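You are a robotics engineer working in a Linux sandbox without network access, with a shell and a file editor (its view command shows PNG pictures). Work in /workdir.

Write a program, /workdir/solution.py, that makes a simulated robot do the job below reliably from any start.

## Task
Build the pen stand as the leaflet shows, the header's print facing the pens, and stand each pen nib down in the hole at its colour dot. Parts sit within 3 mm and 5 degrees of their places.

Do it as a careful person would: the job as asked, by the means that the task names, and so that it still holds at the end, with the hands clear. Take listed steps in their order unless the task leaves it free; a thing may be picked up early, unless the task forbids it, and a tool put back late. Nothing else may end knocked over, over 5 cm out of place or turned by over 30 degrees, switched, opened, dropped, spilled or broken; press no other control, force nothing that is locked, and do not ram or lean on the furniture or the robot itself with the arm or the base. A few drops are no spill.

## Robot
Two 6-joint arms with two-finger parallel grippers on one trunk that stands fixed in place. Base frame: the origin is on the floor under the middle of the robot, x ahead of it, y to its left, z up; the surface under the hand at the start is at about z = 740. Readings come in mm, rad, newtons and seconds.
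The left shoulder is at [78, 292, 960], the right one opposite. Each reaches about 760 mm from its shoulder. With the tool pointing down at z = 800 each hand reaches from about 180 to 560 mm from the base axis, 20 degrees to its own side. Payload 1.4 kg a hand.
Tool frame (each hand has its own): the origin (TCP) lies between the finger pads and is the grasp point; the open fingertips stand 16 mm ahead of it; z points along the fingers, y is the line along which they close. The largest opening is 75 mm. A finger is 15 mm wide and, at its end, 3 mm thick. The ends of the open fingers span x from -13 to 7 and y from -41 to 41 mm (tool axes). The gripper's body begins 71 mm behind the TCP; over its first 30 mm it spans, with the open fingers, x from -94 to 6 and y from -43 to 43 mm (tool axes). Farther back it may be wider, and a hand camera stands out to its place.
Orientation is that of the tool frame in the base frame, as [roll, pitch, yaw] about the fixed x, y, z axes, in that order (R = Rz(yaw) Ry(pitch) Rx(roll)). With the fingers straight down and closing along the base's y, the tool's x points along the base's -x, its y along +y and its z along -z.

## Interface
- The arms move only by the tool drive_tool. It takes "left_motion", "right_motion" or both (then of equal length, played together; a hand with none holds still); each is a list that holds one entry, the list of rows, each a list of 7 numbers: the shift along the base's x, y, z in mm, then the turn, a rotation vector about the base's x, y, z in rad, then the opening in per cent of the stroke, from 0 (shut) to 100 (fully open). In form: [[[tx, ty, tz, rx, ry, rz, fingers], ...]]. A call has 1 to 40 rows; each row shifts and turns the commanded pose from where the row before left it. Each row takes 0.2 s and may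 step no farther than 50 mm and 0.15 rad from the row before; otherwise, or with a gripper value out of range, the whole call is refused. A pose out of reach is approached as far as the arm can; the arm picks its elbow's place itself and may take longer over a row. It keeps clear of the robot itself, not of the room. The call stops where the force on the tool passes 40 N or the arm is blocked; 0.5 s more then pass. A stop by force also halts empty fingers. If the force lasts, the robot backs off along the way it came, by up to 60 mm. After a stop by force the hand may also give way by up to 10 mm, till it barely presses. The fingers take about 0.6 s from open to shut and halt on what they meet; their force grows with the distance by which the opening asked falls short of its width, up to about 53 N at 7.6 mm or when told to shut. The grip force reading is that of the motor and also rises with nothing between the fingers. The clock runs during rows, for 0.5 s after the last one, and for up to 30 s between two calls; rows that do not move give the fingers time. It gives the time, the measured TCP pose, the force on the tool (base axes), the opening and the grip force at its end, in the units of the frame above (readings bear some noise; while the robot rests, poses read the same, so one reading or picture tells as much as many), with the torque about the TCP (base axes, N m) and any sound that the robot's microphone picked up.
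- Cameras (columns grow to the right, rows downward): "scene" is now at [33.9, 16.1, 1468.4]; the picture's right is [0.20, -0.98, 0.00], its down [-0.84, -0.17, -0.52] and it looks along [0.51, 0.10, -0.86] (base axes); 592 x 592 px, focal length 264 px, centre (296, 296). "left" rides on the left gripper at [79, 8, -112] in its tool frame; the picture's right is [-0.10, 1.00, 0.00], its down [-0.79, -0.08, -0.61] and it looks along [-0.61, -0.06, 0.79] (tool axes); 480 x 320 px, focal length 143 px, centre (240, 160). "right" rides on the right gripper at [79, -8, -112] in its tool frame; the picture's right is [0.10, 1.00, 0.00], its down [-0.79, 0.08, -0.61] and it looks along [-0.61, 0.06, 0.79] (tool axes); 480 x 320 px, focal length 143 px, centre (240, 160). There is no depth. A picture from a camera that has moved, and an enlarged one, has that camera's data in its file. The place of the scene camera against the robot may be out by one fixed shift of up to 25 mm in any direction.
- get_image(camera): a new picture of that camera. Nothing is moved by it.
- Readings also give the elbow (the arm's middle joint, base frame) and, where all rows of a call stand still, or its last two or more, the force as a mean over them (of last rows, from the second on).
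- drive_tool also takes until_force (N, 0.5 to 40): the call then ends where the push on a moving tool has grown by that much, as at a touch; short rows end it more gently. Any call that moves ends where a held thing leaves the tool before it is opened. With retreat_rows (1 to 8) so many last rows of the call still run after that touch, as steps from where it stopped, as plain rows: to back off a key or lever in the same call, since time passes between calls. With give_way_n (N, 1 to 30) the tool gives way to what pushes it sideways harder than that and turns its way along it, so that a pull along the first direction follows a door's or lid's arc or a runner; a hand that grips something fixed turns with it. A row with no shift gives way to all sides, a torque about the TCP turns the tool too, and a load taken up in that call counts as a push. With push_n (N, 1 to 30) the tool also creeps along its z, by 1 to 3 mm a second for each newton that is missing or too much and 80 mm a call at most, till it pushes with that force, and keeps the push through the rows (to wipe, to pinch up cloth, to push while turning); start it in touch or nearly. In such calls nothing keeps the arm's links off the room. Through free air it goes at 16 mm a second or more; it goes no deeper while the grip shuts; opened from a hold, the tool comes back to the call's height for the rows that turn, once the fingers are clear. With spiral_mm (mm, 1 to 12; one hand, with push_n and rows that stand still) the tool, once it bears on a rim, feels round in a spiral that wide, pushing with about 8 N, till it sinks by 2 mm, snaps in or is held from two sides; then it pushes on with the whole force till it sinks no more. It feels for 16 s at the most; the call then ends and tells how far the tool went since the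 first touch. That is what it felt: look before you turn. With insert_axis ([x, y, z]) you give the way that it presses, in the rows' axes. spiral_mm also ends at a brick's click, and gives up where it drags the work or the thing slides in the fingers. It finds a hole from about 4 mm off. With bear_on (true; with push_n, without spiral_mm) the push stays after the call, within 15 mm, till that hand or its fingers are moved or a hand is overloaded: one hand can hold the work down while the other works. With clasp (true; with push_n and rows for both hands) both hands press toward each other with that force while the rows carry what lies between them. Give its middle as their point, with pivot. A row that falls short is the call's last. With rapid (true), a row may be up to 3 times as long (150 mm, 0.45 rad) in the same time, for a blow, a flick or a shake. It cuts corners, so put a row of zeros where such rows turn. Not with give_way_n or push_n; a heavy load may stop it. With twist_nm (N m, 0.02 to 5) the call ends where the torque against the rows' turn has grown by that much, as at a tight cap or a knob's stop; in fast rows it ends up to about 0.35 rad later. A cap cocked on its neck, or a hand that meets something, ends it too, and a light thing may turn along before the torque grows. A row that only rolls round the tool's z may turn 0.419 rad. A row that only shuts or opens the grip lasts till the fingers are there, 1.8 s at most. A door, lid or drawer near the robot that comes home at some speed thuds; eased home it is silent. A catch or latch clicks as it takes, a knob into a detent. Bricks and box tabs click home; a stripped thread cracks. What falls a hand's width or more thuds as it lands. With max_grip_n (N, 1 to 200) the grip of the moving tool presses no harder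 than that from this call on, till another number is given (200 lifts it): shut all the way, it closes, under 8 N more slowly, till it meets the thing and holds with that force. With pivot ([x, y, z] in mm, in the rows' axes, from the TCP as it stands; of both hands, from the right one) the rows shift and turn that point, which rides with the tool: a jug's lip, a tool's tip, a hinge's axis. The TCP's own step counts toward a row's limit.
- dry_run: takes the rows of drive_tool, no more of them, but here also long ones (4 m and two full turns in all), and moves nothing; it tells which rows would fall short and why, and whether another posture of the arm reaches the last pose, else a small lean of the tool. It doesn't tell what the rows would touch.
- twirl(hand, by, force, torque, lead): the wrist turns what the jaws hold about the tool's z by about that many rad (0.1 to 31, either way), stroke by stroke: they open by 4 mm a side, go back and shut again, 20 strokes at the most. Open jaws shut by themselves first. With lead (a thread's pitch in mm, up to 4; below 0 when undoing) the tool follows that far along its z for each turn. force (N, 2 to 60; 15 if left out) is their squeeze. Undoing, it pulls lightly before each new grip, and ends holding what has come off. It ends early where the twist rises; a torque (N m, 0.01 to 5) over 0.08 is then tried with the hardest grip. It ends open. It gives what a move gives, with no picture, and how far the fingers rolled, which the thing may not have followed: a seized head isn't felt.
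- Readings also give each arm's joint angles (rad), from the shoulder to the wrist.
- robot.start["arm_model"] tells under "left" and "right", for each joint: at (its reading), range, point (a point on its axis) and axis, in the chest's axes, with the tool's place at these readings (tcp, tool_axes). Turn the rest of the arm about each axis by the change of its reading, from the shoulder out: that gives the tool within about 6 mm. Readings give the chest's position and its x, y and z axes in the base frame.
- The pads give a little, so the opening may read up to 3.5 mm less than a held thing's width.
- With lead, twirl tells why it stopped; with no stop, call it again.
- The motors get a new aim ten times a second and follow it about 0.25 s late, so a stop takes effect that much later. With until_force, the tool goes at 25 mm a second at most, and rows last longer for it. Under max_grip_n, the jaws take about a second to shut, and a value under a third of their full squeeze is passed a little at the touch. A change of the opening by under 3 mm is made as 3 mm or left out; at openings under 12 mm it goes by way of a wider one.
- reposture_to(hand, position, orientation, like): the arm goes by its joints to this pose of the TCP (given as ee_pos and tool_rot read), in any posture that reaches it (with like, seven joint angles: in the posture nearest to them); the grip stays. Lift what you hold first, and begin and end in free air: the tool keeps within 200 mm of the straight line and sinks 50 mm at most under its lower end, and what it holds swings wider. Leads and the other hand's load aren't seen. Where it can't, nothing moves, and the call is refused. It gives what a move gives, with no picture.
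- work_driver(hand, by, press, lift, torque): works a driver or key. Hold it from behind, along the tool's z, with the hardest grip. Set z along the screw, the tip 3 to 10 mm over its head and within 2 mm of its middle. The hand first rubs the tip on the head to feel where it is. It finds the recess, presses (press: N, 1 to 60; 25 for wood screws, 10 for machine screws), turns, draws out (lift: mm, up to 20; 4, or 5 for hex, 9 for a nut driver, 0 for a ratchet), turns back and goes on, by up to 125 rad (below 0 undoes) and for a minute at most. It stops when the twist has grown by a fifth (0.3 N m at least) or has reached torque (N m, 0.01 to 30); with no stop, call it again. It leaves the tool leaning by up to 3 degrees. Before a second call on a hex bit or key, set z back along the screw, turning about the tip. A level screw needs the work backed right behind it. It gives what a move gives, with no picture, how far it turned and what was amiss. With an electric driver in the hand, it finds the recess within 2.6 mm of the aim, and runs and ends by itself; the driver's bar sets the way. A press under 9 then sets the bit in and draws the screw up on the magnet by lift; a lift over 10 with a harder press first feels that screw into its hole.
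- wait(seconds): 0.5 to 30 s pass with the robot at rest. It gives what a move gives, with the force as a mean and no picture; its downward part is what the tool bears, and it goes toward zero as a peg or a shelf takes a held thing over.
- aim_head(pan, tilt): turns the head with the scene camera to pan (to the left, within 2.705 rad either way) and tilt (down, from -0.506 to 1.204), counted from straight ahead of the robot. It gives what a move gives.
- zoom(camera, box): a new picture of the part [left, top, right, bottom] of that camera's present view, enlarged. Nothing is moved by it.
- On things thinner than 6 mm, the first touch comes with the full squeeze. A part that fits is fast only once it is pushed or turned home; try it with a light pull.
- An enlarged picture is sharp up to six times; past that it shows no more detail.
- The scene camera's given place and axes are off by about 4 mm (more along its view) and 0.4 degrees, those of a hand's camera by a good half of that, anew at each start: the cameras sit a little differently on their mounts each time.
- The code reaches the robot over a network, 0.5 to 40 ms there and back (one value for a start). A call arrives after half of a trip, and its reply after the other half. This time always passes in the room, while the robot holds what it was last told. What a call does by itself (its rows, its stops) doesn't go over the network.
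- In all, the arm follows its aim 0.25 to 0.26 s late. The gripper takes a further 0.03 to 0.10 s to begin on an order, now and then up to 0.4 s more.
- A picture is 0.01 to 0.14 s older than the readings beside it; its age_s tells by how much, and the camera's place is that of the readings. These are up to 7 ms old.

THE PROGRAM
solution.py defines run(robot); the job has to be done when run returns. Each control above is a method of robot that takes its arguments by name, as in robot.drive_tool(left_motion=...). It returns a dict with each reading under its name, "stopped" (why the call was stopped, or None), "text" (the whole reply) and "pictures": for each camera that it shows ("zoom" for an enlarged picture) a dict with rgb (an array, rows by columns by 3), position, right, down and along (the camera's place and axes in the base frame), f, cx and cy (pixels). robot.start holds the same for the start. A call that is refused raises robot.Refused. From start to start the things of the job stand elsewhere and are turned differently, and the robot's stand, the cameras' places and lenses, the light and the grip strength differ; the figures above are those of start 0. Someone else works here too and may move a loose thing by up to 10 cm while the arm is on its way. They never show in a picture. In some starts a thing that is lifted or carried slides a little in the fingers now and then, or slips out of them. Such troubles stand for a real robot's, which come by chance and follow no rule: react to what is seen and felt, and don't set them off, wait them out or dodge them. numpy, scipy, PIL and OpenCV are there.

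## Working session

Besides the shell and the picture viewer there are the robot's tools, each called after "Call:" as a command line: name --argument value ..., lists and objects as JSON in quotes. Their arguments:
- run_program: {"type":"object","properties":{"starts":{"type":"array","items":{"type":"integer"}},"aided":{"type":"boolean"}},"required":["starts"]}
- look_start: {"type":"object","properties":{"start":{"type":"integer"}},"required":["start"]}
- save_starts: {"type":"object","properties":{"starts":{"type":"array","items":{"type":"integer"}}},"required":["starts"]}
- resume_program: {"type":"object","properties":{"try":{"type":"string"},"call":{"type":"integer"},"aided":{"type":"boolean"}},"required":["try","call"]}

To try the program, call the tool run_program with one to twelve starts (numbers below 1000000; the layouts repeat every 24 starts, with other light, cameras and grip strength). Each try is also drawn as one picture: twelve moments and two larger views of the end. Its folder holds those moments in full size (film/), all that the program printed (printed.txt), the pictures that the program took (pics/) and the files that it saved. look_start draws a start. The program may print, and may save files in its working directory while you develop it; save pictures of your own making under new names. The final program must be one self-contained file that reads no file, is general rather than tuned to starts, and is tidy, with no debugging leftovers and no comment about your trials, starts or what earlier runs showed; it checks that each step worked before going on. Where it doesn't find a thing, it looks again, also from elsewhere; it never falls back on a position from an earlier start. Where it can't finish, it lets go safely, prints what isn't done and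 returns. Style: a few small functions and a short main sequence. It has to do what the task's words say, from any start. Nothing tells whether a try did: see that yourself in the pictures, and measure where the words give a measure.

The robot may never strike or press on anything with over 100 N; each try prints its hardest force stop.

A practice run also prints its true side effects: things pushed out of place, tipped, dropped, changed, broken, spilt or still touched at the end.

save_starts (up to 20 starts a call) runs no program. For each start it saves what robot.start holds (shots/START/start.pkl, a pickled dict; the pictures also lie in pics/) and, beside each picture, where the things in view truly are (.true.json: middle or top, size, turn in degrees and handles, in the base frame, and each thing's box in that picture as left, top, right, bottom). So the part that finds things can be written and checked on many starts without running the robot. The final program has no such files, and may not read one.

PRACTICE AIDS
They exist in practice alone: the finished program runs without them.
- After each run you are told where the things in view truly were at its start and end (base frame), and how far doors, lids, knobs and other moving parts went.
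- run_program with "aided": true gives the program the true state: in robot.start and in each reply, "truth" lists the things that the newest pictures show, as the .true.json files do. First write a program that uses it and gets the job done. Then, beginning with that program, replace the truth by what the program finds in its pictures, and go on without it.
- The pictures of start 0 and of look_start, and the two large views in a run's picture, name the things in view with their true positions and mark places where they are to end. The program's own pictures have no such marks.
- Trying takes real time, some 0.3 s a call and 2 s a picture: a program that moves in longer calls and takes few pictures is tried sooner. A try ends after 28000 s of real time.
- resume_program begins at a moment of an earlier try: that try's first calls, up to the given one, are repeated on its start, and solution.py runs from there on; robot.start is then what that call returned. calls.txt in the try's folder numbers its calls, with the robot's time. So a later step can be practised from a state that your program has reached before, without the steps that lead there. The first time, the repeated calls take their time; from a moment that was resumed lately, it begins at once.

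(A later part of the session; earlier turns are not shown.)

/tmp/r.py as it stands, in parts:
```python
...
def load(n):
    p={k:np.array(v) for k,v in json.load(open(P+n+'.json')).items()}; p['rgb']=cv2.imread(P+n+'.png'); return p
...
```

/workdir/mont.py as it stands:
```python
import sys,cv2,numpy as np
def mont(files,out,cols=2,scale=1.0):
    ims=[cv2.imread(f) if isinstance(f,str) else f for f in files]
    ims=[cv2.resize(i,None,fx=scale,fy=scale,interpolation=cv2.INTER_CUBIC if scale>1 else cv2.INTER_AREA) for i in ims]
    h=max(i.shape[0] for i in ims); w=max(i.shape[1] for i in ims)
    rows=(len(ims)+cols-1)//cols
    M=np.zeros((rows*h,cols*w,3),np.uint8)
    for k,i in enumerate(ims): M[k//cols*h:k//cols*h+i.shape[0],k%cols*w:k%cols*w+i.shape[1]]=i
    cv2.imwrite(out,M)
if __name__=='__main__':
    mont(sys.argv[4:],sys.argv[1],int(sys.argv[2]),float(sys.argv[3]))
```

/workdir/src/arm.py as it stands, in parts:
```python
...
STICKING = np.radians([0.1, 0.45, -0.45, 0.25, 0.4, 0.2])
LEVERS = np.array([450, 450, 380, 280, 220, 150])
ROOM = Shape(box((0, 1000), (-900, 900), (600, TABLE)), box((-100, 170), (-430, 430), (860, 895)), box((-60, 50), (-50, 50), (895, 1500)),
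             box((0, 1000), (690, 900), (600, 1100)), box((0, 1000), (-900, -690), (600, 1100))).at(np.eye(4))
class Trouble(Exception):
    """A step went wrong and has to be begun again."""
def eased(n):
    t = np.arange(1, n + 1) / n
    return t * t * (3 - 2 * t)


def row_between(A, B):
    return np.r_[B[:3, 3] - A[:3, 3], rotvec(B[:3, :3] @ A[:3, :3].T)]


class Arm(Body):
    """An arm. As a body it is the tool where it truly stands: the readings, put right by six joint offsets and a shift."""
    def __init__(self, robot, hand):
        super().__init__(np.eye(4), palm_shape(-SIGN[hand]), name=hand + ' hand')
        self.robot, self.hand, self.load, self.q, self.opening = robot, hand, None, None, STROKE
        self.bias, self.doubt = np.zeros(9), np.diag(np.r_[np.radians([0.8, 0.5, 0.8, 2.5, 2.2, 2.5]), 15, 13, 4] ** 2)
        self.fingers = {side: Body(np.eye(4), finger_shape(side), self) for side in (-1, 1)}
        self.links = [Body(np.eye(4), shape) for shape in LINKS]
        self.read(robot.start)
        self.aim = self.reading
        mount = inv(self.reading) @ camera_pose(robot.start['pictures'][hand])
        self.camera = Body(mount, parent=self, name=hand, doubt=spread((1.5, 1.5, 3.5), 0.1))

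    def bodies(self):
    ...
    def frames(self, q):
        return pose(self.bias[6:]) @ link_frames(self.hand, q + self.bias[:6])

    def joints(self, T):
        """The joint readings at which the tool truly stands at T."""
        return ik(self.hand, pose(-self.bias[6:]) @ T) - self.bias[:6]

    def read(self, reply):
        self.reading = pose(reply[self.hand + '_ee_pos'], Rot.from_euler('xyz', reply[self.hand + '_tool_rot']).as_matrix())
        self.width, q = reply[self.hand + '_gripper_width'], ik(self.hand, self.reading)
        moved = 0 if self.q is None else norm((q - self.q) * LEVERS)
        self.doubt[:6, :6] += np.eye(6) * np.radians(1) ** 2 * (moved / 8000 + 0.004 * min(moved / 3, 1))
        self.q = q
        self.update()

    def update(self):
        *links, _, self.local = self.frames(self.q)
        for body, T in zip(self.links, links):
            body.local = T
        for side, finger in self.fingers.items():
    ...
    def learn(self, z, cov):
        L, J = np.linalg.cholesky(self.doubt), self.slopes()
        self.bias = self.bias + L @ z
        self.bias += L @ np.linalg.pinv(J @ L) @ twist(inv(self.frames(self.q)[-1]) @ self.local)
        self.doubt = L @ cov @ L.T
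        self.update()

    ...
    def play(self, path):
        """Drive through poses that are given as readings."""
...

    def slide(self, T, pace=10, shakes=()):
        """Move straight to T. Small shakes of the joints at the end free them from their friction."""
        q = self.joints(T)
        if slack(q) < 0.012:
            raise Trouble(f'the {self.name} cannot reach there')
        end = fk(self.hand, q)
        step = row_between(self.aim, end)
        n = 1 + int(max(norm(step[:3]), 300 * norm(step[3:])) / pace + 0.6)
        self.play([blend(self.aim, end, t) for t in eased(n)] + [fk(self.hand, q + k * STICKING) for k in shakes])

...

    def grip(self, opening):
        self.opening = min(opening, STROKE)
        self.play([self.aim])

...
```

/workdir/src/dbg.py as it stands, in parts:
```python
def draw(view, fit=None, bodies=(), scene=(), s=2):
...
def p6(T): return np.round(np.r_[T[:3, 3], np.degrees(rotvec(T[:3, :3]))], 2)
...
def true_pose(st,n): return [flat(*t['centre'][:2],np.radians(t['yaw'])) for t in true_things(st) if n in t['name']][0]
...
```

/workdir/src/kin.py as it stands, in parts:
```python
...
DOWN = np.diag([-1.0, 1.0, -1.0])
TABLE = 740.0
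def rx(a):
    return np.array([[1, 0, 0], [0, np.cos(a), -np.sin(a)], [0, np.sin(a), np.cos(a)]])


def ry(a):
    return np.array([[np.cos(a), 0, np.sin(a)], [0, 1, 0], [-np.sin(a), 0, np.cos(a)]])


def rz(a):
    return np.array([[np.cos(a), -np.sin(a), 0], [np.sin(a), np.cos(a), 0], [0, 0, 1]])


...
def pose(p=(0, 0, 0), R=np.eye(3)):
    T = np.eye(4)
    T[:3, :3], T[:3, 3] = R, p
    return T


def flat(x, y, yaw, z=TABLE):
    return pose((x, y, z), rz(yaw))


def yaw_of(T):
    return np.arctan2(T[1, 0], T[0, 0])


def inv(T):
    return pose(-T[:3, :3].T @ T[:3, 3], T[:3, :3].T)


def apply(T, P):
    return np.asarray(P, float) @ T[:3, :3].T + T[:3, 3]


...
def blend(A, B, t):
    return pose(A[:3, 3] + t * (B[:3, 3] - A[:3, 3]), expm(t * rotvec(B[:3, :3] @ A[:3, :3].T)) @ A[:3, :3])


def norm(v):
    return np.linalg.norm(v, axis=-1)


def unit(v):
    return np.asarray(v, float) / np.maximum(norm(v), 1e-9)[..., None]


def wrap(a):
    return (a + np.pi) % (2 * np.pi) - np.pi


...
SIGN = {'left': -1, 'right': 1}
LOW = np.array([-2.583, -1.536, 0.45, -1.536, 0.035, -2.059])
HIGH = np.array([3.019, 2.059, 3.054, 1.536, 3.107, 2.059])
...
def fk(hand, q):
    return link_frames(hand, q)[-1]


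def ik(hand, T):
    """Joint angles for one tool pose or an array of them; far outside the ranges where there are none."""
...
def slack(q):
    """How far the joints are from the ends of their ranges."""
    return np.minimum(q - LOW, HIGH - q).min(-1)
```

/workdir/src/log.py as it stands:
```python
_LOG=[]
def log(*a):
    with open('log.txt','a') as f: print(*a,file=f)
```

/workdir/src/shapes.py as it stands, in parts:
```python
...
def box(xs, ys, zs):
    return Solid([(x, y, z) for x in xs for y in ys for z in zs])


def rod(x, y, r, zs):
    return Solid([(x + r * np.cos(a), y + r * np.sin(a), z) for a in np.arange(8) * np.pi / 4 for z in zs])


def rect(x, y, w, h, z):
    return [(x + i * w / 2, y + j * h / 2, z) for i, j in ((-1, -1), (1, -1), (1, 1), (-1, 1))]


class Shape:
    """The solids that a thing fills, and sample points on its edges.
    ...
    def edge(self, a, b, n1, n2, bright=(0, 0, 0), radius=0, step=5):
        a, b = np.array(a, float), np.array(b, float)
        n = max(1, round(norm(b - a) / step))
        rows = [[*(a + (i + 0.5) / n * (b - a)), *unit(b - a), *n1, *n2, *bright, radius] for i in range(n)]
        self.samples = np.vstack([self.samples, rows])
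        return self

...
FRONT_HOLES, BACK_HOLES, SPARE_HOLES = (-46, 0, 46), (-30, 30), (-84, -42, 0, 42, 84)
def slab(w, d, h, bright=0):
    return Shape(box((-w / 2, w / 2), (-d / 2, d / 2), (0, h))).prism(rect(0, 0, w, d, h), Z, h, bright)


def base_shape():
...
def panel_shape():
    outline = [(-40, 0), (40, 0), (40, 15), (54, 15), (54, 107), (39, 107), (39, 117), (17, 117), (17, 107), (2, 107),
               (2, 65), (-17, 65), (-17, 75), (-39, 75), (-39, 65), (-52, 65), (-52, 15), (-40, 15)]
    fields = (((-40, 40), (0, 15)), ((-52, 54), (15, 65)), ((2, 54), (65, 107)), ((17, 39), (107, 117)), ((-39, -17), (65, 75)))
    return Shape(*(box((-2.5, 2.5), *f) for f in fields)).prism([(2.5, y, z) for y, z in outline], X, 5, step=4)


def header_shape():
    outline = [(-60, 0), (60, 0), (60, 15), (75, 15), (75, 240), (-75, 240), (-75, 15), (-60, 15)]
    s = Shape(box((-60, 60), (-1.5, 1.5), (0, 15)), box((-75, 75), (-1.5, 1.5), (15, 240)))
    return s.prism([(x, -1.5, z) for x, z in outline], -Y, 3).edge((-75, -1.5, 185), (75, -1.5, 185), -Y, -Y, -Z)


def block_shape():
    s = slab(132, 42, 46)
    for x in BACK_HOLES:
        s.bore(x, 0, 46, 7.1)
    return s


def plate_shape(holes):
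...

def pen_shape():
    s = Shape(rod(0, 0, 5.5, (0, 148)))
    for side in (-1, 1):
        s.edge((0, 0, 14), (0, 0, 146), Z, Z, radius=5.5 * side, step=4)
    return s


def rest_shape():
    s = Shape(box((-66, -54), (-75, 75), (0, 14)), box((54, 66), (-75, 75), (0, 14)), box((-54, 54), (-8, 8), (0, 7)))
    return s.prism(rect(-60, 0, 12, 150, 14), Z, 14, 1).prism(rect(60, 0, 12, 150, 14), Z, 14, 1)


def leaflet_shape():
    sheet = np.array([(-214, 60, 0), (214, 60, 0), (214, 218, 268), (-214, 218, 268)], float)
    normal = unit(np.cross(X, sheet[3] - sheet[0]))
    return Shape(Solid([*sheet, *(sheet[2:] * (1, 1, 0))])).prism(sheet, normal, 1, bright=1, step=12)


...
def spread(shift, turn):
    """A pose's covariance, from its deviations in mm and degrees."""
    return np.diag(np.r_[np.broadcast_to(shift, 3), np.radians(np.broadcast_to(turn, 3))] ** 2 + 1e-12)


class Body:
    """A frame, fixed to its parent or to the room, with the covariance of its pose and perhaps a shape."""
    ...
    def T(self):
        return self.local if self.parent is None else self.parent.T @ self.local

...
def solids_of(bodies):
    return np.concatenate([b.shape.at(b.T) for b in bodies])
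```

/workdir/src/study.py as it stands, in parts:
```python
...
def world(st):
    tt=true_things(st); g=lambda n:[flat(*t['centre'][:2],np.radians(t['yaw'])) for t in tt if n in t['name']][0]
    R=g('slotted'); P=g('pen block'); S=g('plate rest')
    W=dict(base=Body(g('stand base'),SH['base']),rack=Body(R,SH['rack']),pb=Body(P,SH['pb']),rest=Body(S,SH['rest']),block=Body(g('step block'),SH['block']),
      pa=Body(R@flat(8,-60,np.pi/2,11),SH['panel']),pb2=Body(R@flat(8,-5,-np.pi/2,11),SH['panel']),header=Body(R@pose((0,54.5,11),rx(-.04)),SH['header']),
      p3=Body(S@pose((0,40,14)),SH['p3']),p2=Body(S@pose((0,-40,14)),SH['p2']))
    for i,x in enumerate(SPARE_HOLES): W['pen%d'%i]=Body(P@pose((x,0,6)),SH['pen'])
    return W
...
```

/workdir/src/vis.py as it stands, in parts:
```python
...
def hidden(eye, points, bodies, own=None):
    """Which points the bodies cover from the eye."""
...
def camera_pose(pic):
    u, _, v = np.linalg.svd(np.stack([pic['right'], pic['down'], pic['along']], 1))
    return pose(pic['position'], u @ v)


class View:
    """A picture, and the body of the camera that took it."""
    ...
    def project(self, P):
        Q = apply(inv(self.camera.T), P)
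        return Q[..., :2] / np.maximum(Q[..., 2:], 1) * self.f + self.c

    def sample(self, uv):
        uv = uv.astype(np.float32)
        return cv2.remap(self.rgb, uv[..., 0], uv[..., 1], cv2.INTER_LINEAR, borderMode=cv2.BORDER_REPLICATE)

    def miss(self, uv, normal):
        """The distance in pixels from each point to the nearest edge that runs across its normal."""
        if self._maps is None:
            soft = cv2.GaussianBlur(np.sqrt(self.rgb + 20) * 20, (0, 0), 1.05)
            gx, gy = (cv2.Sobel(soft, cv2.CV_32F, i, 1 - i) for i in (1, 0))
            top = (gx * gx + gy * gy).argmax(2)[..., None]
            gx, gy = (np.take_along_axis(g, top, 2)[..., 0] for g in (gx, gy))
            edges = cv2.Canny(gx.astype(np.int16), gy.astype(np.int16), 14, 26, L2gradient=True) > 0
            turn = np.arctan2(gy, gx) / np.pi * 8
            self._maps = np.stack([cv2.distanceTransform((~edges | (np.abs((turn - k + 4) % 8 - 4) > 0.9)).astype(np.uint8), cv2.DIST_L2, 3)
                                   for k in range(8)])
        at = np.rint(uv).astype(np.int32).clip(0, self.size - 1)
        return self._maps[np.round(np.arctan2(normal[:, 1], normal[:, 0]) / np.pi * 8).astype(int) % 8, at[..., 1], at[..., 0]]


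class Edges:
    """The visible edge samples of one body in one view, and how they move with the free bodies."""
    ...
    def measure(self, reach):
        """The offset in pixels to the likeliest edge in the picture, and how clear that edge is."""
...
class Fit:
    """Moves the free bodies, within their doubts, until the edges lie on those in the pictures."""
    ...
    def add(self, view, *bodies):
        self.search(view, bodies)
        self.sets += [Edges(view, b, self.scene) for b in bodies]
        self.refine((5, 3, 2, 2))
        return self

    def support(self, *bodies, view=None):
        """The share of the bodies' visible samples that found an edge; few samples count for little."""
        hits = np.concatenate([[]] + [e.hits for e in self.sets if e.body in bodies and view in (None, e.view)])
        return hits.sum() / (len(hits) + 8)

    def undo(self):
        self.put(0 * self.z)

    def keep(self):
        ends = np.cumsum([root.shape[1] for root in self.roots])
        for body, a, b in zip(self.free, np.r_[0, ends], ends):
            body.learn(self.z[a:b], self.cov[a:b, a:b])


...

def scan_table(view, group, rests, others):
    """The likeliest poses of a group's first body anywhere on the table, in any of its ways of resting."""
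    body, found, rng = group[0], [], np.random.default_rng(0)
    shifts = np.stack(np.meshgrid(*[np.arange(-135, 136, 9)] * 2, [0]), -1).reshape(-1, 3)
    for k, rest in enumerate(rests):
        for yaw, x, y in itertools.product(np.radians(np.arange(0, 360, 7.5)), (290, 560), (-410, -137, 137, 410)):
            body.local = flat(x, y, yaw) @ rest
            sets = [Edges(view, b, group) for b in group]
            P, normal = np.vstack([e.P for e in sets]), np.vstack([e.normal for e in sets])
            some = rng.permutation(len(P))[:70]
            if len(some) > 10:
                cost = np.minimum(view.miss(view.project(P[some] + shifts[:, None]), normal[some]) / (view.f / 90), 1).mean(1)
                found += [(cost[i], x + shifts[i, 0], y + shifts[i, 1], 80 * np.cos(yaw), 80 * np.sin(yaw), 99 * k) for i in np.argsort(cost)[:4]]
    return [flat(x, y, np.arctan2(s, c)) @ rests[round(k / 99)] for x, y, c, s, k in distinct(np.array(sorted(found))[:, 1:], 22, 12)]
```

```bash
cd /workdir && python3 - <<'E'
s=open('src/arm.py').read()
s=s.replace("box((-100, 170), (-430, 430), (860, 895))","box((-100, 162), (-430, 430), (860, 895))")
s=s.replace('''        self.read(robot.start)
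        self.aim = self.reading
        mount = inv(self.reading) @ camera_pose(robot.start['pictures'][hand])
        self.camera = Body(mount, parent=self, name=hand, doubt=spread((1.5, 1.5, 3.5), 0.1))
''','''        self.read(robot.start)
        self.aim, self.trim = self.reading, np.zeros(6)
        self.mount = inv(self.reading) @ camera_pose(robot.start['pictures'][hand])
        self.camera = Body(self.mount, parent=self, name=hand, doubt=spread((1.5, 1.5, 3.5), 0.1))
''')
s=s.replace('''        self.reading = pose(reply[self.hand + '_ee_pos'], Rot.from_euler('xyz', reply[self.hand + '_tool_rot']).as_matrix())
        self.width, q = reply[self.hand + '_gripper_width'], ik(self.hand, self.reading)
        moved = 0 if self.q is None else norm((q - self.q) * LEVERS)
        self.doubt[:6, :6] += np.eye(6) * np.radians(1) ** 2 * (moved / 8000 + 0.004 * min(moved / 3, 1))
        self.q = q
        self.update()

    def update(self):
        *links, _, self.local = self.frames(self.q)
''','''        self.reading = pose(reply[self.hand + '_ee_pos'], Rot.from_euler('xyz', reply[self.hand + '_tool_rot']).as_matrix())
        self.width, q = reply[self.hand + '_gripper_width'], ik(self.hand, self.reading)
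        moved = 0 if self.q is None else norm((q - self.q) * LEVERS)
        self.doubt[:6, :6] += np.eye(6) * np.radians(1) ** 2 * (moved / 8000 + 0.004 * min(moved / 3, 1))
        self.assume(q)

    def assume(self, q):
        """Put the arm's bodies where these joint readings have them."""
        self.q = q
        *links, _, self.local = self.frames(q)
''')
s=s.replace('''        self.doubt = L @ cov @ L.T
        self.update()''','''        self.doubt = L @ cov @ L.T
        self.assume(self.q)''')
a=s.index('    def slide(self'); b=s.index('    def grip(self')
s=s[:a]+'''    def command(self, T, shake=0):
        """The pose to ask for so that the tool comes to T."""
        q = self.joints(T)
        if slack(q) < 0.015:
            raise Trouble(f'the {self.name} cannot reach there')
        return fk(self.hand, (q + self.trim + shake * STICKING).clip(LOW + 0.004, HIGH - 0.004))

    def slide(self, T, pace=10, shakes=()):
        """Move straight to T. Small shakes of the joints at the end free them from their friction."""
        end = self.command(T)
        step = row_between(self.aim, end)
        n = 1 + int(max(norm(step[:3]), 300 * norm(step[3:])) / pace + 0.6)
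        self.play([blend(self.aim, end, t) for t in eased(n)] + [self.command(T, k) for k in shakes])

    def settle(self, T, points, within, tries=4):
        """Bring the tool to T until the given points, which ride with it, are within so many mm of their places."""
        for n in range(tries):
            self.slide(T, shakes=(-1) ** n * np.array([2, -1.8, 1.6, -1.4, 1.2, -1, 0]))
            error = norm(apply(self.T, points) - apply(T, points)).max()
            log('    settle', self.hand, p6(inv(T) @ self.T), round(error, 1), np.degrees(self.trim))  #DBG
            if error < within:
                return
            self.trim = (self.trim + 0.45 * (self.joints(T) - self.q)).clip(-0.012, 0.012)

'''+s[b:]
open('src/arm.py','w').write(s)
s=open('src/vis.py').read()
s=s.replace('''    def miss(self, uv, normal):''','''    def colour(self, points, scene=(), own=None):
        """The median colour of those points that the camera sees."""
        uv = self.project(points)
        seen = (uv > 0).all(1) & (uv < self.size - 1).all(1) & ~hidden(self.camera.T[:3, 3], points, scene, own)
        return np.median(self.sample(uv[None, seen])[0], 0) if seen.any() else np.zeros(3)

    def miss(self, uv, normal):''')
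s=s.replace("def scan_table(view, group, rests, others):","def scan_table(view, group, rests):")
open('src/vis.py','w').write(s)
E
cat > src/cell.py <<'E'


# ---------------------------------------------------------------- the things and how they are seen

WHITE, GREEN, BLUE, WOOD = (200, 203, 210), (60, 145, 130), (92, 132, 152), (150, 112, 72)
HALF_TURNS = np.stack([flat(0, 0, a, 0) for a in (0, np.pi)])
ALL_TURNS = np.stack([flat(0, 0, a, 0) for a in np.arange(24) * np.pi / 12])


def grasps(points, turns, tilts, middle, depths=(16,)):
    """Tool poses in a thing's frame, and their merits: upright and near the middle is best.

    The fingertips reach past the point by the depth.
    """
    options = list(itertools.product(np.array(points, float), np.radians(turns), np.radians(tilts), depths))
    return (np.stack([pose(p, rz(turn) @ ry(-tilt) @ DOWN) @ pose((0, 0, depth - 16)) for p, turn, tilt, depth in options]),
            np.array([depth / 200 - abs(tilt) / 8 - norm(p[:2] - middle) / 500 for p, _, tilt, depth in options]))


class Thing(Body):
    """Something on the table, with its colour and the ways to grip it across its width."""

    def __init__(self, name, shape, tint, local=np.eye(4), parent=None, width=0, grips=(None, None), turns=HALF_TURNS[:1]):
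        super().__init__(local, shape, parent, name)
        self.tint, self.width, (self.grasps, self.merits), self.turns = tint, width, grips, turns


class Part(Thing):
    """A thing that goes into the stand.

    It is lifted by lift to clear its holder and lowered by drop to its place in the base's frame.
    Over the last stretch, depth, its guides are in their slots.
    """

    def __init__(self, *args, place, guides, lift, drop, depth, **kw):
        super().__init__(*args, **kw)
        self.place, self.guides, self.lift, self.drop, self.depth = place, np.array(guides, float), lift, drop, depth


def make_things():
    """The things of the job, the parts in the leaflet's order, each in the holder that it comes in."""
    rims = [((x, 55, 22), 0) for x in (-40, 0, 40)] + [((x, 18, 22), 90) for x in (-82, 82)]
    rims = [grasps([p], (turn, turn + 180), (0, 15, -15, 30, -30, 45, -45), (0, 0), (5.5,)) for p, turn in rims]
    base = Thing('base', base_shape(), WHITE, width=31, grips=[np.concatenate(v) for v in zip(*rims)])
    handle = grasps([(y, -60, 64) for y in (16, 38)], (0, 180), range(-60, 61, 15), (0, -60))
    rack = Thing('rack', slab(170, 170, 26, 1), WOOD, width=5, grips=handle)
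    rest, tray = Thing('plate rest', rest_shape(), WOOD), Thing('pen block', slab(220, 50, 40, 1), WOOD)
    grips = grasps([(0, 28, 98), (0, 14, 92), (0, 42, 92), (0, -28, 55), (0, -12, 50)], (90, -90), range(-60, 61, 15), (0, 12))
    panels = [Part(name + ' side panel', panel_shape(), WHITE, local, rack, 5, grips, place=pose((x, -10, 7)),
                   guides=[(0, -40, 0), (0, 40, 0)], lift=32, drop=34, depth=15)
              for name, local, x in (('right', flat(8, -60, np.pi / 2, 11), 80), ('left', flat(8, -5, -np.pi / 2, 11), -80))]
    grips = grasps([(x, 0, 32) for x in (0, 20, -20, 40, -40)], (0,), range(-60, 61, 10), (0, 0))
    block = Part('step block', block_shape(), GREEN, np.eye(4), None, 42, grips, HALF_TURNS, place=pose((0, 18, 14)),
                 guides=rect(0, 0, 132, 42, 0), lift=25, drop=75, depth=8)
    points = [(x, 0, 225) for x in (0, 30, -30, 60, -60)] + [(x, 0, z) for x in (-62, 62) for z in (195, 165, 135, 105)]
    header = Part('header', header_shape(), WHITE, pose((0, 54.5, 11), rx(-0.04)), rack, 3, grasps(points, (0, 180), range(-90, 91, 10), (0, 0)),
                  place=pose((0, 56, 7)), guides=[(-60, 0, 0), (60, 0, 0)], lift=30, drop=32, depth=15)
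    grips = grasps([(s * x, 0, 3) for s in (1, -1) for x in (12, 35, 58, 68, 74, 80, 86)], (0,), range(-60, 61, 10), (0, 0), (3.5, 6, 9))
    plates = [Part(name + ' plate', plate_shape(holes), BLUE, pose((0, y, 14)), rest, 46, grips, HALF_TURNS, place=pose(place),
                   guides=[(-80, 0, 0), (80, 0, 0)], lift=25, drop=28, depth=10)
              for name, holes, y, place in (('front', FRONT_HOLES, 40, (0, -38, 72)), ('back', BACK_HOLES, -40, (0, 18, 114)))]
    grips, holes = grasps([(0, 0, 132)], (0,), range(0, 71, 10), (0, 0)), [(x, 18, 40) for x in BACK_HOLES] + [(x, -38, 6) for x in FRONT_HOLES]
    pens = [Part('pen', pen_shape(), WHITE, pose((x, 0, 6)), tray, 11, grips, ALL_TURNS, place=pose(hole), guides=[(0, 0, 0), (0, 0, 60)],
                 lift=50, drop=98, depth=80 if hole[1] > 0 else 72) for x, hole in zip(SPARE_HOLES, holes)]
    return [base, rack, rest, tray, Thing('leaflet', leaflet_shape(), WHITE), *panels, block, header, *plates, *pens]


def chroma(rgb):
    return (np.array(rgb) + 12) / (np.sum(rgb) + 36)


def on_table(shift, turn):
    return spread((shift, shift, 0), (0, 0, turn))


class Cell:
    """The robot and everything round it, as far as it is known."""

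    def __init__(self, robot):
        self.robot, self.things, self.arms = robot, make_things(), [Arm(robot, hand) for hand in SIGN]
        self.base, self.rack, self.rest, self.tray, self.leaflet, *self.parts = self.things
        self.block, self.header, self.pens = self.parts[2], self.parts[3], self.parts[6:]
        self.lenses, T = robot.start['pictures'], camera_pose(robot.start['pictures']['scene'])
        self.head = Body(pose(T[:3, 3]), doubt=spread((0, 0, 14), (0.4, 0.4, 0)))
        self.eye = Body(pose(R=T[:3, :3]), parent=self.head, name='scene')

    def group(self, thing):
        return [thing] + [t for t in self.things if t.parent is thing]

    def scene(self):
        return self.things + [b for arm in self.arms for b in arm.bodies()]

    def other(self, arm):
        return self.arms[arm is self.arms[0]]

    def obstacles(self, *but):
        return np.concatenate([ROOM, solids_of([t for t in self.things if t not in but])])

    def shoot(self, camera, points, pad=8):
        """An enlarged picture of the given points."""
        whole = View(self.lenses[camera.name], camera)
        uv = whole.project(points).clip(0, whole.size)
        half = np.maximum(np.ptp(uv, axis=0) / 2 + pad, 40)
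        half = np.minimum((half / whole.size).max(), 0.5) * whole.size
        middle = ((uv.min(0) + uv.max(0)) / 2).clip(half, whole.size - half)
        reply = self.robot.zoom(camera=camera.name, box=[round(v) for v in (*(middle - half), *(middle + half))])
        pic, = reply['pictures'].values()
        if camera is not self.eye:
            camera.parent.assume(ik(camera.name, camera_pose(pic) @ inv(camera.parent.mount)))
        return View(pic, camera)


def corners(*bodies):
    return solids_of(bodies)[:, :16].reshape(-1, 3)


def likeness(view, thing, scene):
    """How well the picture's colour at a thing agrees with the thing's own, from 0 to 1."""
    colour = view.colour(apply(thing.T, np.vstack([s.spots for s in thing.shape.solids])), scene, thing)
    return np.exp(-(norm(chroma(colour) - chroma(thing.tint)) / 0.14) ** 2)


def find(cell, thing, view):
    """Search the whole table for a thing and for what it holds."""
    group, ranked = cell.group(thing), []
    for thing.local in scan_table(view, group, [np.eye(4)]):
        thing.doubt = on_table(7, 4)
        fit = Fit([cell.head, thing], group).add(view, *group)
        ranked.append((fit.support(*group) * (0.4 + 0.6 * likeness(view, thing, group)), len(ranked), thing.local))
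        fit.undo()
    score, _, thing.local = max(ranked)
    log('find', thing.name, np.round(sorted(r[0] for r in ranked)[::-1][:4], 2), p6(thing.T))  #DBG
    if score < 0.5:
        raise Trouble(f'the {thing.name} is not to be seen')


def survey(cell):
    """Find everything, and set the scene camera right by the things' known sizes and the level table."""
    holders, views = [t for t in cell.things if t.parent is None], []
    table = cell.shoot(cell.eye, np.array(rect(450, 0, 560, 1000, TABLE) + rect(800, 0, 0, 600, 1010)))
    for thing in holders:
        find(cell, thing, table)
        group = cell.group(thing)
        views.append(cell.shoot(cell.eye, corners(*group)))
        if thing is not cell.leaflet:
            ranked = []
            for thing.local in thing.local @ HALF_TURNS:
                thing.doubt = on_table(6, 2)
                fit = Fit([cell.head, thing], group).add(views[-1], *group)
                ranked.append((fit.support(*group), len(ranked), thing.local))
                fit.undo()
            thing.local, thing.doubt = max(ranked)[2], on_table(6, 2)
            log('  turn', [round(r[0], 2) for r in ranked])  #DBG
    for part in cell.parts:
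        if part.parent:
            part.doubt = spread((1, 1, 0.2), 1) if part in cell.pens else spread((1.5, 1.5, 0.2), (1 if part is cell.header else 0.2, 0.2, 1))
    fit = Fit([cell.head, *(t for t in cell.things if t is not cell.leaflet)], cell.things)
    for thing, view in zip(holders, views):
        if thing is not cell.leaflet:
            fit.add(view, *cell.group(thing))
    fit.keep()
    log('survey', p6(cell.head.T), [round(fit.support(t), 2) for t in cell.things])  #DBG
    cell.head.doubt = spread(0, 0)
    for pen in cell.pens:
        pen.tint = views[holders.index(cell.tray)].colour(apply(pen.T, [(0, 0, z) for z in range(124, 143, 2)]))


def look(cell, arms, *groups, around=None):
    """Measure groups of things, and with them the arms, in new pictures from the scene camera and the hands' cameras."""
    things = [t for group in groups for t in group]
    fit = Fit([*arms, *things], cell.scene())
    for camera in [cell.eye] + [arm.camera for arm in arms]:
        view = cell.shoot(camera, corners(*things) if around is None else around)
        for group in groups:
            fit.add(view, *group)
    snap(cell, fit)  #DBG
    return fit
E
cat >> src/log.py <<'E'
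_N=[0]
def snap(cell, fit):
    views=list({id(e.view):e.view for e in fit.sets}.values()); ims=[draw(v,fit,s=1) for v in views]
    ims=[cv2.resize(i,(i.shape[1]*400//i.shape[0],400),interpolation=cv2.INTER_AREA if i.shape[0]>400 else cv2.INTER_CUBIC) for i in ims]
    _N[0]+=1; cv2.imwrite('look%03d.jpg'%_N[0],np.hstack(ims),[cv2.IMWRITE_JPEG_QUALITY,88])
    bodies=list({id(e.body):e.body for e in fit.sets}.values())
    log('  look',_N[0],' '.join('%s:%s'%(b.name.replace(' ','')[:9],'/'.join('%d'%(100*fit.support(b,view=v)) for v in views)) for b in bodies),'z %.1f'%norm(fit.z))
E
cat > /tmp/t8.py <<'E'
import sys
for f in ('kin','shapes','vis','arm','cell','dbg'): exec(open(f'/workdir/src/{f}.py').read())
log=print
class Fake:
    def __init__(s,st): s.start=pickle.load(open(f'shots/{st}/start.pkl','rb')); s.D=pickle.load(open(f'runs/008_start{st}/data.pkl','rb'))[:7]
    def zoom(s,camera,box):
        c=np.array(box).reshape(2,2).mean(0)
        d=min(s.D[1:],key=lambda d:norm(np.array(d['box']).reshape(2,2).mean(0)-c)) if box[2]-box[0]<200 else s.D[0]
        return dict(pictures=dict(zoom=d['pic']))
for st in (0,22,16,14):
    c=Cell(Fake(st)); t=time.time(); survey(c); print('time',time.time()-t)
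    for th,n in ((c.base,'stand base'),(c.rack,'slotted'),(c.rest,'plate rest'),(c.tray,'pen block'),(c.block,'step block')): print(n,c.__class__ and th.T[:2,3]-true_pose(st,n)[:2,3],round(np.degrees(wrap(yaw_of(th.T)-yaw_of(true_pose(st,n)))),1),end='; ')
    print(); print([p6(p.local) for p in c.parts if p.parent and p not in c.pens]); print([p.tint for p in c.pens])
E
python3 /tmp/t8.py 2>&1 | sed 's/np.float64//g; s/array//g; s/, dtype=float32//g'
```

```text
find base [0.97 0.78 0.52 0.51] [457.15  99.09 740.     0.    -0.   -82.48]
  turn [(0.94), (0.68)]
find rack [0.94 0.6  0.56 0.55] [390.98 422.78 740.     0.    -0.   -96.36]
  turn [(0.8), (0.2)]
find plate rest [0.87 0.87 0.83 0.54] [ 312.27 -109.82  740.      0.     -0.    -95.74]
  turn [(0.95), (0.91)]
find pen block [0.89 0.89 0.88 0.88] [ 484.86 -199.07  740.      0.     -0.     67.36]
  turn [(0.95), (0.94)]
find leaflet [0.87 0.79 0.52 0.5 ] [582.13 149.27 740.     0.     0.   -93.26]
find step block [0.88 0.88 0.51 0.51] [305.68 156.68 740.    -0.     0.    66.35]
  turn [(0.92), (0.92)]
survey [  33.9    16.1  1460.23    0.23    0.35   -0.  ] [(0.94), (0.83), (0.83), (0.95), (0.0), (0.9), (0.88), (0.91), (0.89), (0.95), (0.95), (0.47), (0.88), (0.34), (0.84), (0.78)]
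time 15.39302134513855
stand base [2.2  0.29] 0.4; slotted [2.42 0.03] -0.2; plate rest [1.97 0.28] 0.3; pen block [1.7  0.47] -179.9; step block [1.67 0.01] 0.4; 
[([  8.27, -60.04,  10.99,   0.06,  -0.05,  89.84]), ([  8.43,  -5.24,  10.99,  -0.04,   0.02, -90.18]), ([-0.01, 54.7 , 10.95, -2.84, -0.01, -0.11]), ([-0.14, 39.89, 14.  , -0.05, -0.05,  0.03]), ([ -0.06, -40.08,  14.02,  -0.04,  -0.07,   0.02])]
[([28.16, 83.07, 46.66]), ([75.8 , 36.94, 95.42]), ([124.56,  37.12,  37.02]), ([ 29.18,  55.65, 119.38]), ([28.02, 26.42, 27.93])]
find base [0.96 0.96 0.83 0.57] [429.92  87.34 740.     0.     0.   -79.36]
  turn [(0.97), (0.71)]
find rack [0.92 0.41 0.37 0.35] [416.77 346.1  740.     0.     0.   -84.07]
  turn [(0.85), (0.26)]
find plate rest [0.63 0.61 0.36 0.34] [ 326.01 -252.52  740.      0.     -0.   -101.95]
  turn [(0.88), (0.84)]
find pen block [0.86 0.85 0.82 0.82] [ 487.45 -216.06  740.     -0.     -0.    101.67]
  turn [(0.91), (0.91)]
find leaflet [0.78 0.77 0.64 0.63] [554.84 124.17 740.    -0.    -0.   -80.39]
find step block [0.85 0.84 0.79 0.79] [256.25  71.56 740.     0.    -0.   149.42]
  turn [(0.91), (0.91)]
survey [  29.9     9.   1460.46   -0.2     0.07   -0.  ] [(0.97), (0.91), (0.69), (0.95), (0.0), (0.89), (0.87), (0.91), (0.84), (0.9), (0.89), (0.78), (0.34), (0.83), (0.88), (0.33)]
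time 15.388787269592285
stand base [ 1.6  -4.13] -0.4; slotted [ 3.66 -3.58] -1.0; plate rest [-0.94 -3.82] -1.0; pen block [-0.5  -4.74] -0.5; step block [ 2.12 -2.74] -0.4; 
[([  8.12, -59.91,  10.99,   0.04,  -0.07,  89.66]), ([  8.26,  -5.25,  10.99,  -0.07,  -0.  , -90.46]), ([-0.02, 54.82, 10.94, -2.85,  0.  , -0.14]), ([-0.12, 39.84, 14.  , -0.04, -0.06,  0.03]), ([ -0.03, -40.11,  14.01,   0.  ,  -0.08,   0.03])]
[([21.08, 21.92, 25.15]), ([ 31.21,  48.22, 106.67]), ([114.18,  29.43,  28.93]), ([70.69, 33.72, 97.15]), ([21.76, 74.06, 42.1 ])]
find base [0.97 0.96 0.79 0.57] [ 454.45  -55.25  740.      0.      0.   -102.95]
  turn [(0.96), (0.7)]
find rack [0.95 0.68 0.6  0.59] [410.54 226.06 740.     0.     0.   -77.01]
  turn [(0.86), (0.31)]
find plate rest [0.67 0.65 0.6  0.53] [ 297.05 -323.03  740.     -0.     -0.    -83.92]
  turn [(0.87), (0.83)]
find pen block [0.95 0.93 0.93 0.93] [ 449.1  -399.93  740.      0.     -0.     85.41]
  turn [(0.92), (0.92)]
find leaflet [0.8  0.8  0.58 0.56] [ 566.37 -114.79  740.      0.      0.   -101.21]
find step block [0.9  0.9  0.9  0.88] [668.85 312.13 740.     0.     0.   -76.82]
  turn [(0.51), (0.51)]
survey [  40.2    -6.   1463.92    0.03    0.01   -0.  ] [(0.96), (0.92), (0.59), (0.93), (0.0), (0.88), (0.9), (0.0), (0.97), (0.94), (0.95), (0.27), (0.8), (0.26), (0.88), (0.88)]
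time 14.753970623016357
stand base [-1.57  2.69] 0.1; slotted [-1.09  3.05] -0.0; plate rest [-2.24  2.15] 0.0; pen block [-1.71  2.41] -0.6; step block [394.43 435.34] 72.0; 
[([  8.12, -60.  ,  10.97,   0.06,  -0.11,  89.57]), ([  8.  ,  -5.22,  10.98,  -0.03,   0.05, -90.11]), ([-0.03, 55.33, 10.98, -2.73,  0.08,  0.12]), ([-0.05, 40.34, 13.99, -0.04, -0.04, -0.08]), ([ -0.04, -39.68,  14.  ,  -0.01,  -0.09,  -0.09])]
[([24.64, 22.77, 22.39]), ([ 24.  ,  46.7 , 100.15]), ([115.88,  31.39,  27.29]), ([68.08, 31.32, 83.41]), ([20.39, 71.37, 35.17])]
find base [0.97 0.78 0.56 0.55] [419.71 -36.62 740.     0.    -0.   158.96]
  turn [(0.84), (0.59)]
find rack [0.89 0.45 0.43 0.43] [ 375.26  268.41  740.      0.      0.   -101.89]
  turn [(0.85), (0.21)]
find plate rest [0.66 0.65 0.55 0.53] [362.16 279.41 740.    -0.    -0.    78.26]
  turn [(0.41), (0.36)]
find pen block [0.8  0.79 0.78 0.75] [ 449.38 -340.68  740.     -0.     -0.    103.3 ]
  turn [(0.89), (0.89)]
find leaflet [0.76 0.73 0.62 0.6 ] [571.11  49.23 740.     0.     0.   -87.15]
find step block [0.91 0.91 0.69 0.58] [ 244.75   80.91  740.     -0.      0.   -109.77]
  turn [(0.91), (0.92)]
survey [  29.5    -3.4  1449.96   -0.27    0.14   -0.  ] [(0.82), (0.86), (0.05), (0.79), (0.0), (0.94), (0.92), (0.91), (0.95), (0.42), (0.33), (0.31), (0.8), (0.87), (0.88), (0.86)]
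time 14.669105768203735
stand base [-4.23  4.32] -0.1; slotted [-3.85  4.36] -0.5; plate rest [ 62.65 611.16] 174.5; pen block [-4.21  3.99] -0.3; step block [-3.54  4.65] 0.2; 
[([  8.01, -59.94,  10.99,   0.07,  -0.02,  89.87]), ([  8.14,  -5.09,  10.99,  -0.06,  -0.01, -90.14]), ([-0.24, 54.93, 10.93, -2.88, -0.01, -0.05]), ([ 0.23, 40.39, 14.  ,  0.  ,  0.  , -0.  ]), ([  0.09, -39.57,  14.  ,   0.  ,  -0.  ,  -0.15])]
[([27.07, 25.84, 26.86]), ([ 23.21,  49.47, 111.07]), ([112.51,  29.92,  28.98]), ([69.32, 33.78, 94.06]), ([21.49, 76.01, 39.98])]
```

```bash
cd /workdir && cat > /tmp/t9.py <<'E'
exec(open('/tmp/t8.py').read().split('for st in (0')[0])
exec(open('mont.py').read().split("if __name__")[0])
log=lambda *a:0
F=Fake(22); c=Cell(F); survey(c)
v=View(F.D[6]['pic'],c.eye); im=draw(v,None,c.pens+[c.tray],c.things,s=3)
uv=v.project(corners(*c.pens))*3; a=uv.min(0).astype(int)-20; b=uv.max(0).astype(int)+20
D=pickle.load(open('runs/009_start22/data.pkl','rb'))
p=[d for d in D if d['tag']=='stick pen'][1]['pic']
F=Fake(14)
mont([im[a[1]:b[1],a[0]:b[0]],cv2.resize(p['rgb'][...,::-1],None,fx=2,fy=2,interpolation=cv2.INTER_CUBIC)],'/tmp/m.png',2,.75)
cv2.imwrite('/tmp/n.png',cv2.resize(F.D[0]['pic']['rgb'][150:480,100:560,::-1],None,fx=1.6,fy=1.6))
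E
python3 /tmp/t9.py
```

```text
(no output)
```

View /tmp/m.png

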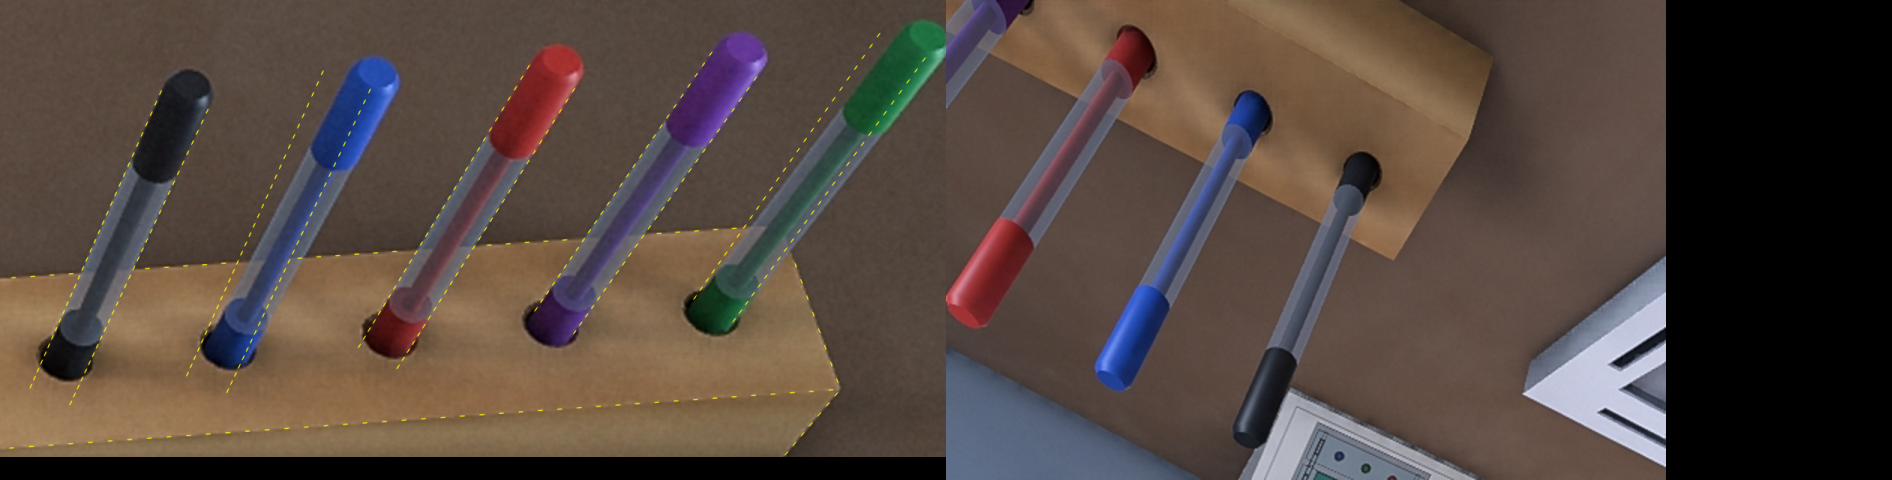

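View /tmp/n.png

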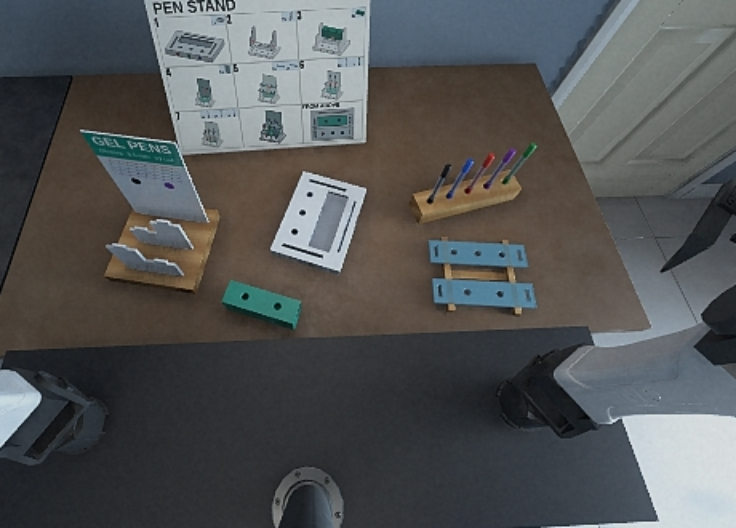

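```bash
cd /workdir && python3 - <<'E'
s=open('src/shapes.py').read()
a=s.index('def pen_shape'); b=s.index('def rest_shape')
s=s[:a]+'''def pen_shape(cap=118, grip=50):
    s = Shape(rod(0, 0, 5.5, (0, 148)))
    for (low, high, r), side in itertools.product(((22, grip, 5.4), (grip, cap, 5), (cap, 145, 5.5)), (-1, 1)):
        s.edge((0, 0, low), (0, 0, high), Z, Z, radius=r * side, step=4 if r == 5 else 2)
    for z, r, facing in ((grip, 5.2, None), (cap, 5.5, None), (145.5, 5.4, Z)):
        ring = [r * rz(a)[0] + z * Z for a in np.arange(13) * np.pi / 6]
        for a, b in zip(ring, ring[1:]):
            out = unit(np.cross(Z, b - a))
            s.edge(a, b, out, out if facing is None else facing)
    return s


'''+s[b:]
open('src/shapes.py','w').write(s)
s=open('src/cell.py').read()
a=s.index('def likeness'); b=s.index('def look(')
s=s[:a]+'''def likeness(view, thing, scene):
    """How well the picture's colour at a thing agrees with the thing's own, from 0 to 1."""
    colour = view.colour(apply(thing.T, np.vstack([s.spots for s in thing.shape.solids])), scene, thing)
    return np.exp(-(norm(chroma(colour) - chroma(thing.tint)) / 0.14) ** 2)


def best_pose(cell, thing, view, poses, scene):
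    """Try a thing, with what it holds, in each of the poses, and leave it in the one that fits the picture best."""
    group, ranked = cell.group(thing), []
    for thing.local in poses:
        thing.doubt = on_table(7, 4)
        fit = Fit([cell.head, thing], scene + group).add(view, *group)
        colour = np.mean([likeness(view, t, scene + group) for t in group if t.tint is not None])
        ranked.append((fit.support(*group) * (0.4 + 0.6 * colour), len(ranked), thing.local))
        fit.undo()
    score, _, thing.local = max(ranked)
    log('find', thing.name, np.round(sorted(r[0] for r in ranked)[::-1][:4], 2), p6(thing.T))  #DBG
    return score


def find(cell, thing, table, scene):
    """Search the whole table for a thing. Gives a close view of it."""
    if best_pose(cell, thing, table, scan_table(table, cell.group(thing), [np.eye(4)]), scene) > 0.45:
        view = cell.shoot(cell.eye, corners(*cell.group(thing)))
        if best_pose(cell, thing, view, thing.local @ HALF_TURNS, scene) > 0.45:
            return view
    raise Trouble(f'the {thing.name} is not to be seen')


def survey(cell):
    """Find everything, and set the scene camera right by the things' known sizes and the level table."""
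    table, views, found = cell.shoot(cell.eye, TABLE_TOP), {}, []
    for thing in cell.things:
        if thing.parent is None:
            views[thing] = find(cell, thing, table, found)
            found += cell.group(thing)
    del views[cell.leaflet]
    for part in cell.parts:
        if part.parent:
            part.doubt = spread((1, 1, 0.2), 1.5) if part in cell.pens else spread((1, 1, 0.2), (1 if part is cell.header else 0.2, 0.2, 0.7))
    fit = Fit([cell.head, *views, *(p for p in cell.parts if p.parent)], cell.things)
    for thing, view in views.items():
        for member in cell.group(thing):
            fit.add(view, member)
    fit.keep()
    log('survey', p6(cell.head.T), [round(fit.support(t), 2) for t in cell.things])  #DBG
    cell.head.doubt = spread(0, 0)
    for pen in cell.pens:
        pen.tint = views[cell.tray].colour(apply(pen.T, [(0, 0, z) for z in range(124, 143, 2)]))


'''+s[b:]
s=s.replace("Part('pen', pen_shape(), WHITE,","Part('pen', pen_shape(), None,")
s=s.replace("HALF_TURNS = np","TABLE_TOP = np.array(rect(450, 0, 560, 1000, TABLE) + rect(800, 0, 0, 600, 1010))\nHALF_TURNS = np")
s=s.replace("    return [base, rack, rest, tray, Thing('leaflet', leaflet_shape(), WHITE), *panels","    return [base, rack, rest, tray, Thing('leaflet', leaflet_shape(), WHITE), *panels")
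open('src/cell.py','w').write(s)
E
cat > /tmp/t9.py <<'E'
exec(open('/tmp/t8.py').read().split('for st in (0')[0])
log=lambda *a:print(*a) if a[0]=='survey' else 0
C=[]
for st in (0,22,16,14):
    F=Fake(st); c=Cell(F); t=time.time(); survey(c); C.append((c,View(F.D[6]['pic'],c.eye))); print(time.time()-t,[p6(p.local)[[0,1,3,4]] for p in c.pens],p6(c.block.T),p6(c.rest.T))
for cap,grip in [(114,50),(116,50),(118,50),(120,50),(122,50),(118,46),(118,48),(118,52),(118,54)]:
    n=0
    for c,v in C:
        for p in c.pens:
            p.shape=pen_shape(cap,grip); p.shape.samples=p.shape.samples[(p.shape.samples[:,15]==0)&(p.shape.samples[:,2]<140)]
            e=Edges(v,p,c.things); d,cl=e.measure(2); n+=((abs(d)<.7)*cl).sum()
    print(cap,grip,round(n))
E
python3 /tmp/t9.py 2>&1 | sed 's/np.float64//g; s/array//g; s/, dtype=float32//g'
```

```text
survey [  33.9    16.1  1460.17    0.24    0.35   -0.  ] [(0.94), (0.83), (0.83), (0.95), (0.0), (0.91), (0.9), (0.92), (0.88), (0.95), (0.95), (0.79), (0.77), (0.74), (0.82), (0.79)]
17.66846537590027 [([-84.07,  -0.17,  -0.32,   1.4 ]), ([-42.06,  -0.03,  -0.2 ,   1.42]), ([-0.07,  0.08, -0.16,  1.42]), ([41.96,  0.1 , -0.11,  1.37]), ([84.3 ,  0.01, -0.17,  1.25])] [ 300.69  158.18  740.      0.     -0.   -113.59] [ 306.97 -114.54  740.     -0.     -0.    -95.67]
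survey [  29.9     9.   1460.39   -0.2     0.06   -0.  ] [(0.97), (0.91), (0.69), (0.95), (0.0), (0.89), (0.87), (0.91), (0.84), (0.9), (0.89), (0.78), (0.79), (0.77), (0.76), (0.74)]
17.09943962097168 [([-84.17,  -0.17,   0.14,  -1.29]), ([-42.1 ,  -0.03,   0.14,  -1.26]), ([-0.13, -0.17,  0.47, -1.62]), ([41.88, -0.14,  0.09, -1.31]), ([83.96, -0.02,  0.22, -1.38])] [257.17  68.28 740.     0.     0.   -30.42] [ 326.1  -253.78  740.     -0.     -0.   -101.96]
survey [  40.2    -6.   1463.82    0.04   -0.     -0.  ] [(0.96), (0.92), (0.59), (0.93), (0.0), (0.87), (0.9), (0.92), (0.91), (0.94), (0.95), (0.82), (0.79), (0.74), (0.78), (0.79)]
16.924049854278564 [([-84.13,  -0.41,   0.47,  -1.7 ]), ([-42.06,  -0.14,   0.13,  -1.3 ]), ([-0.01, -0.14,  0.13, -1.36]), ([41.82, -0.04,  0.15, -1.26]), ([84.  , -0.1 ,  0.24, -1.31])] [ 266.71 -122.29  740.     -0.     -0.   -148.99] [ 296.92 -320.72  740.     -0.     -0.    -83.96]
survey [  29.5    -3.4  1449.71   -0.25    0.11   -0.  ] [(0.82), (0.86), (0.62), (0.79), (0.0), (0.92), (0.9), (0.91), (0.94), (0.94), (0.94), (0.8), (0.76), (0.77), (0.83), (0.85)]
17.627577304840088 [([-83.84,  -0.02,  -0.18,   1.3 ]), ([-41.82,  -0.07,  -0.2 ,   1.28]), ([ 0.28, -0.07, -0.19,  1.24]), ([42.36, -0.12, -0.2 ,  1.16]), ([84.13,  0.27, -0.09,  1.29])] [241.72  75.87 740.     0.     0.    70.22] [ 288.08 -333.75  740.     -0.     -0.    -95.63]
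114 50 41
116 50 34
118 50 116
120 50 40
122 50 40
118 46 116
118 48 149
118 52 123
118 54 107
```

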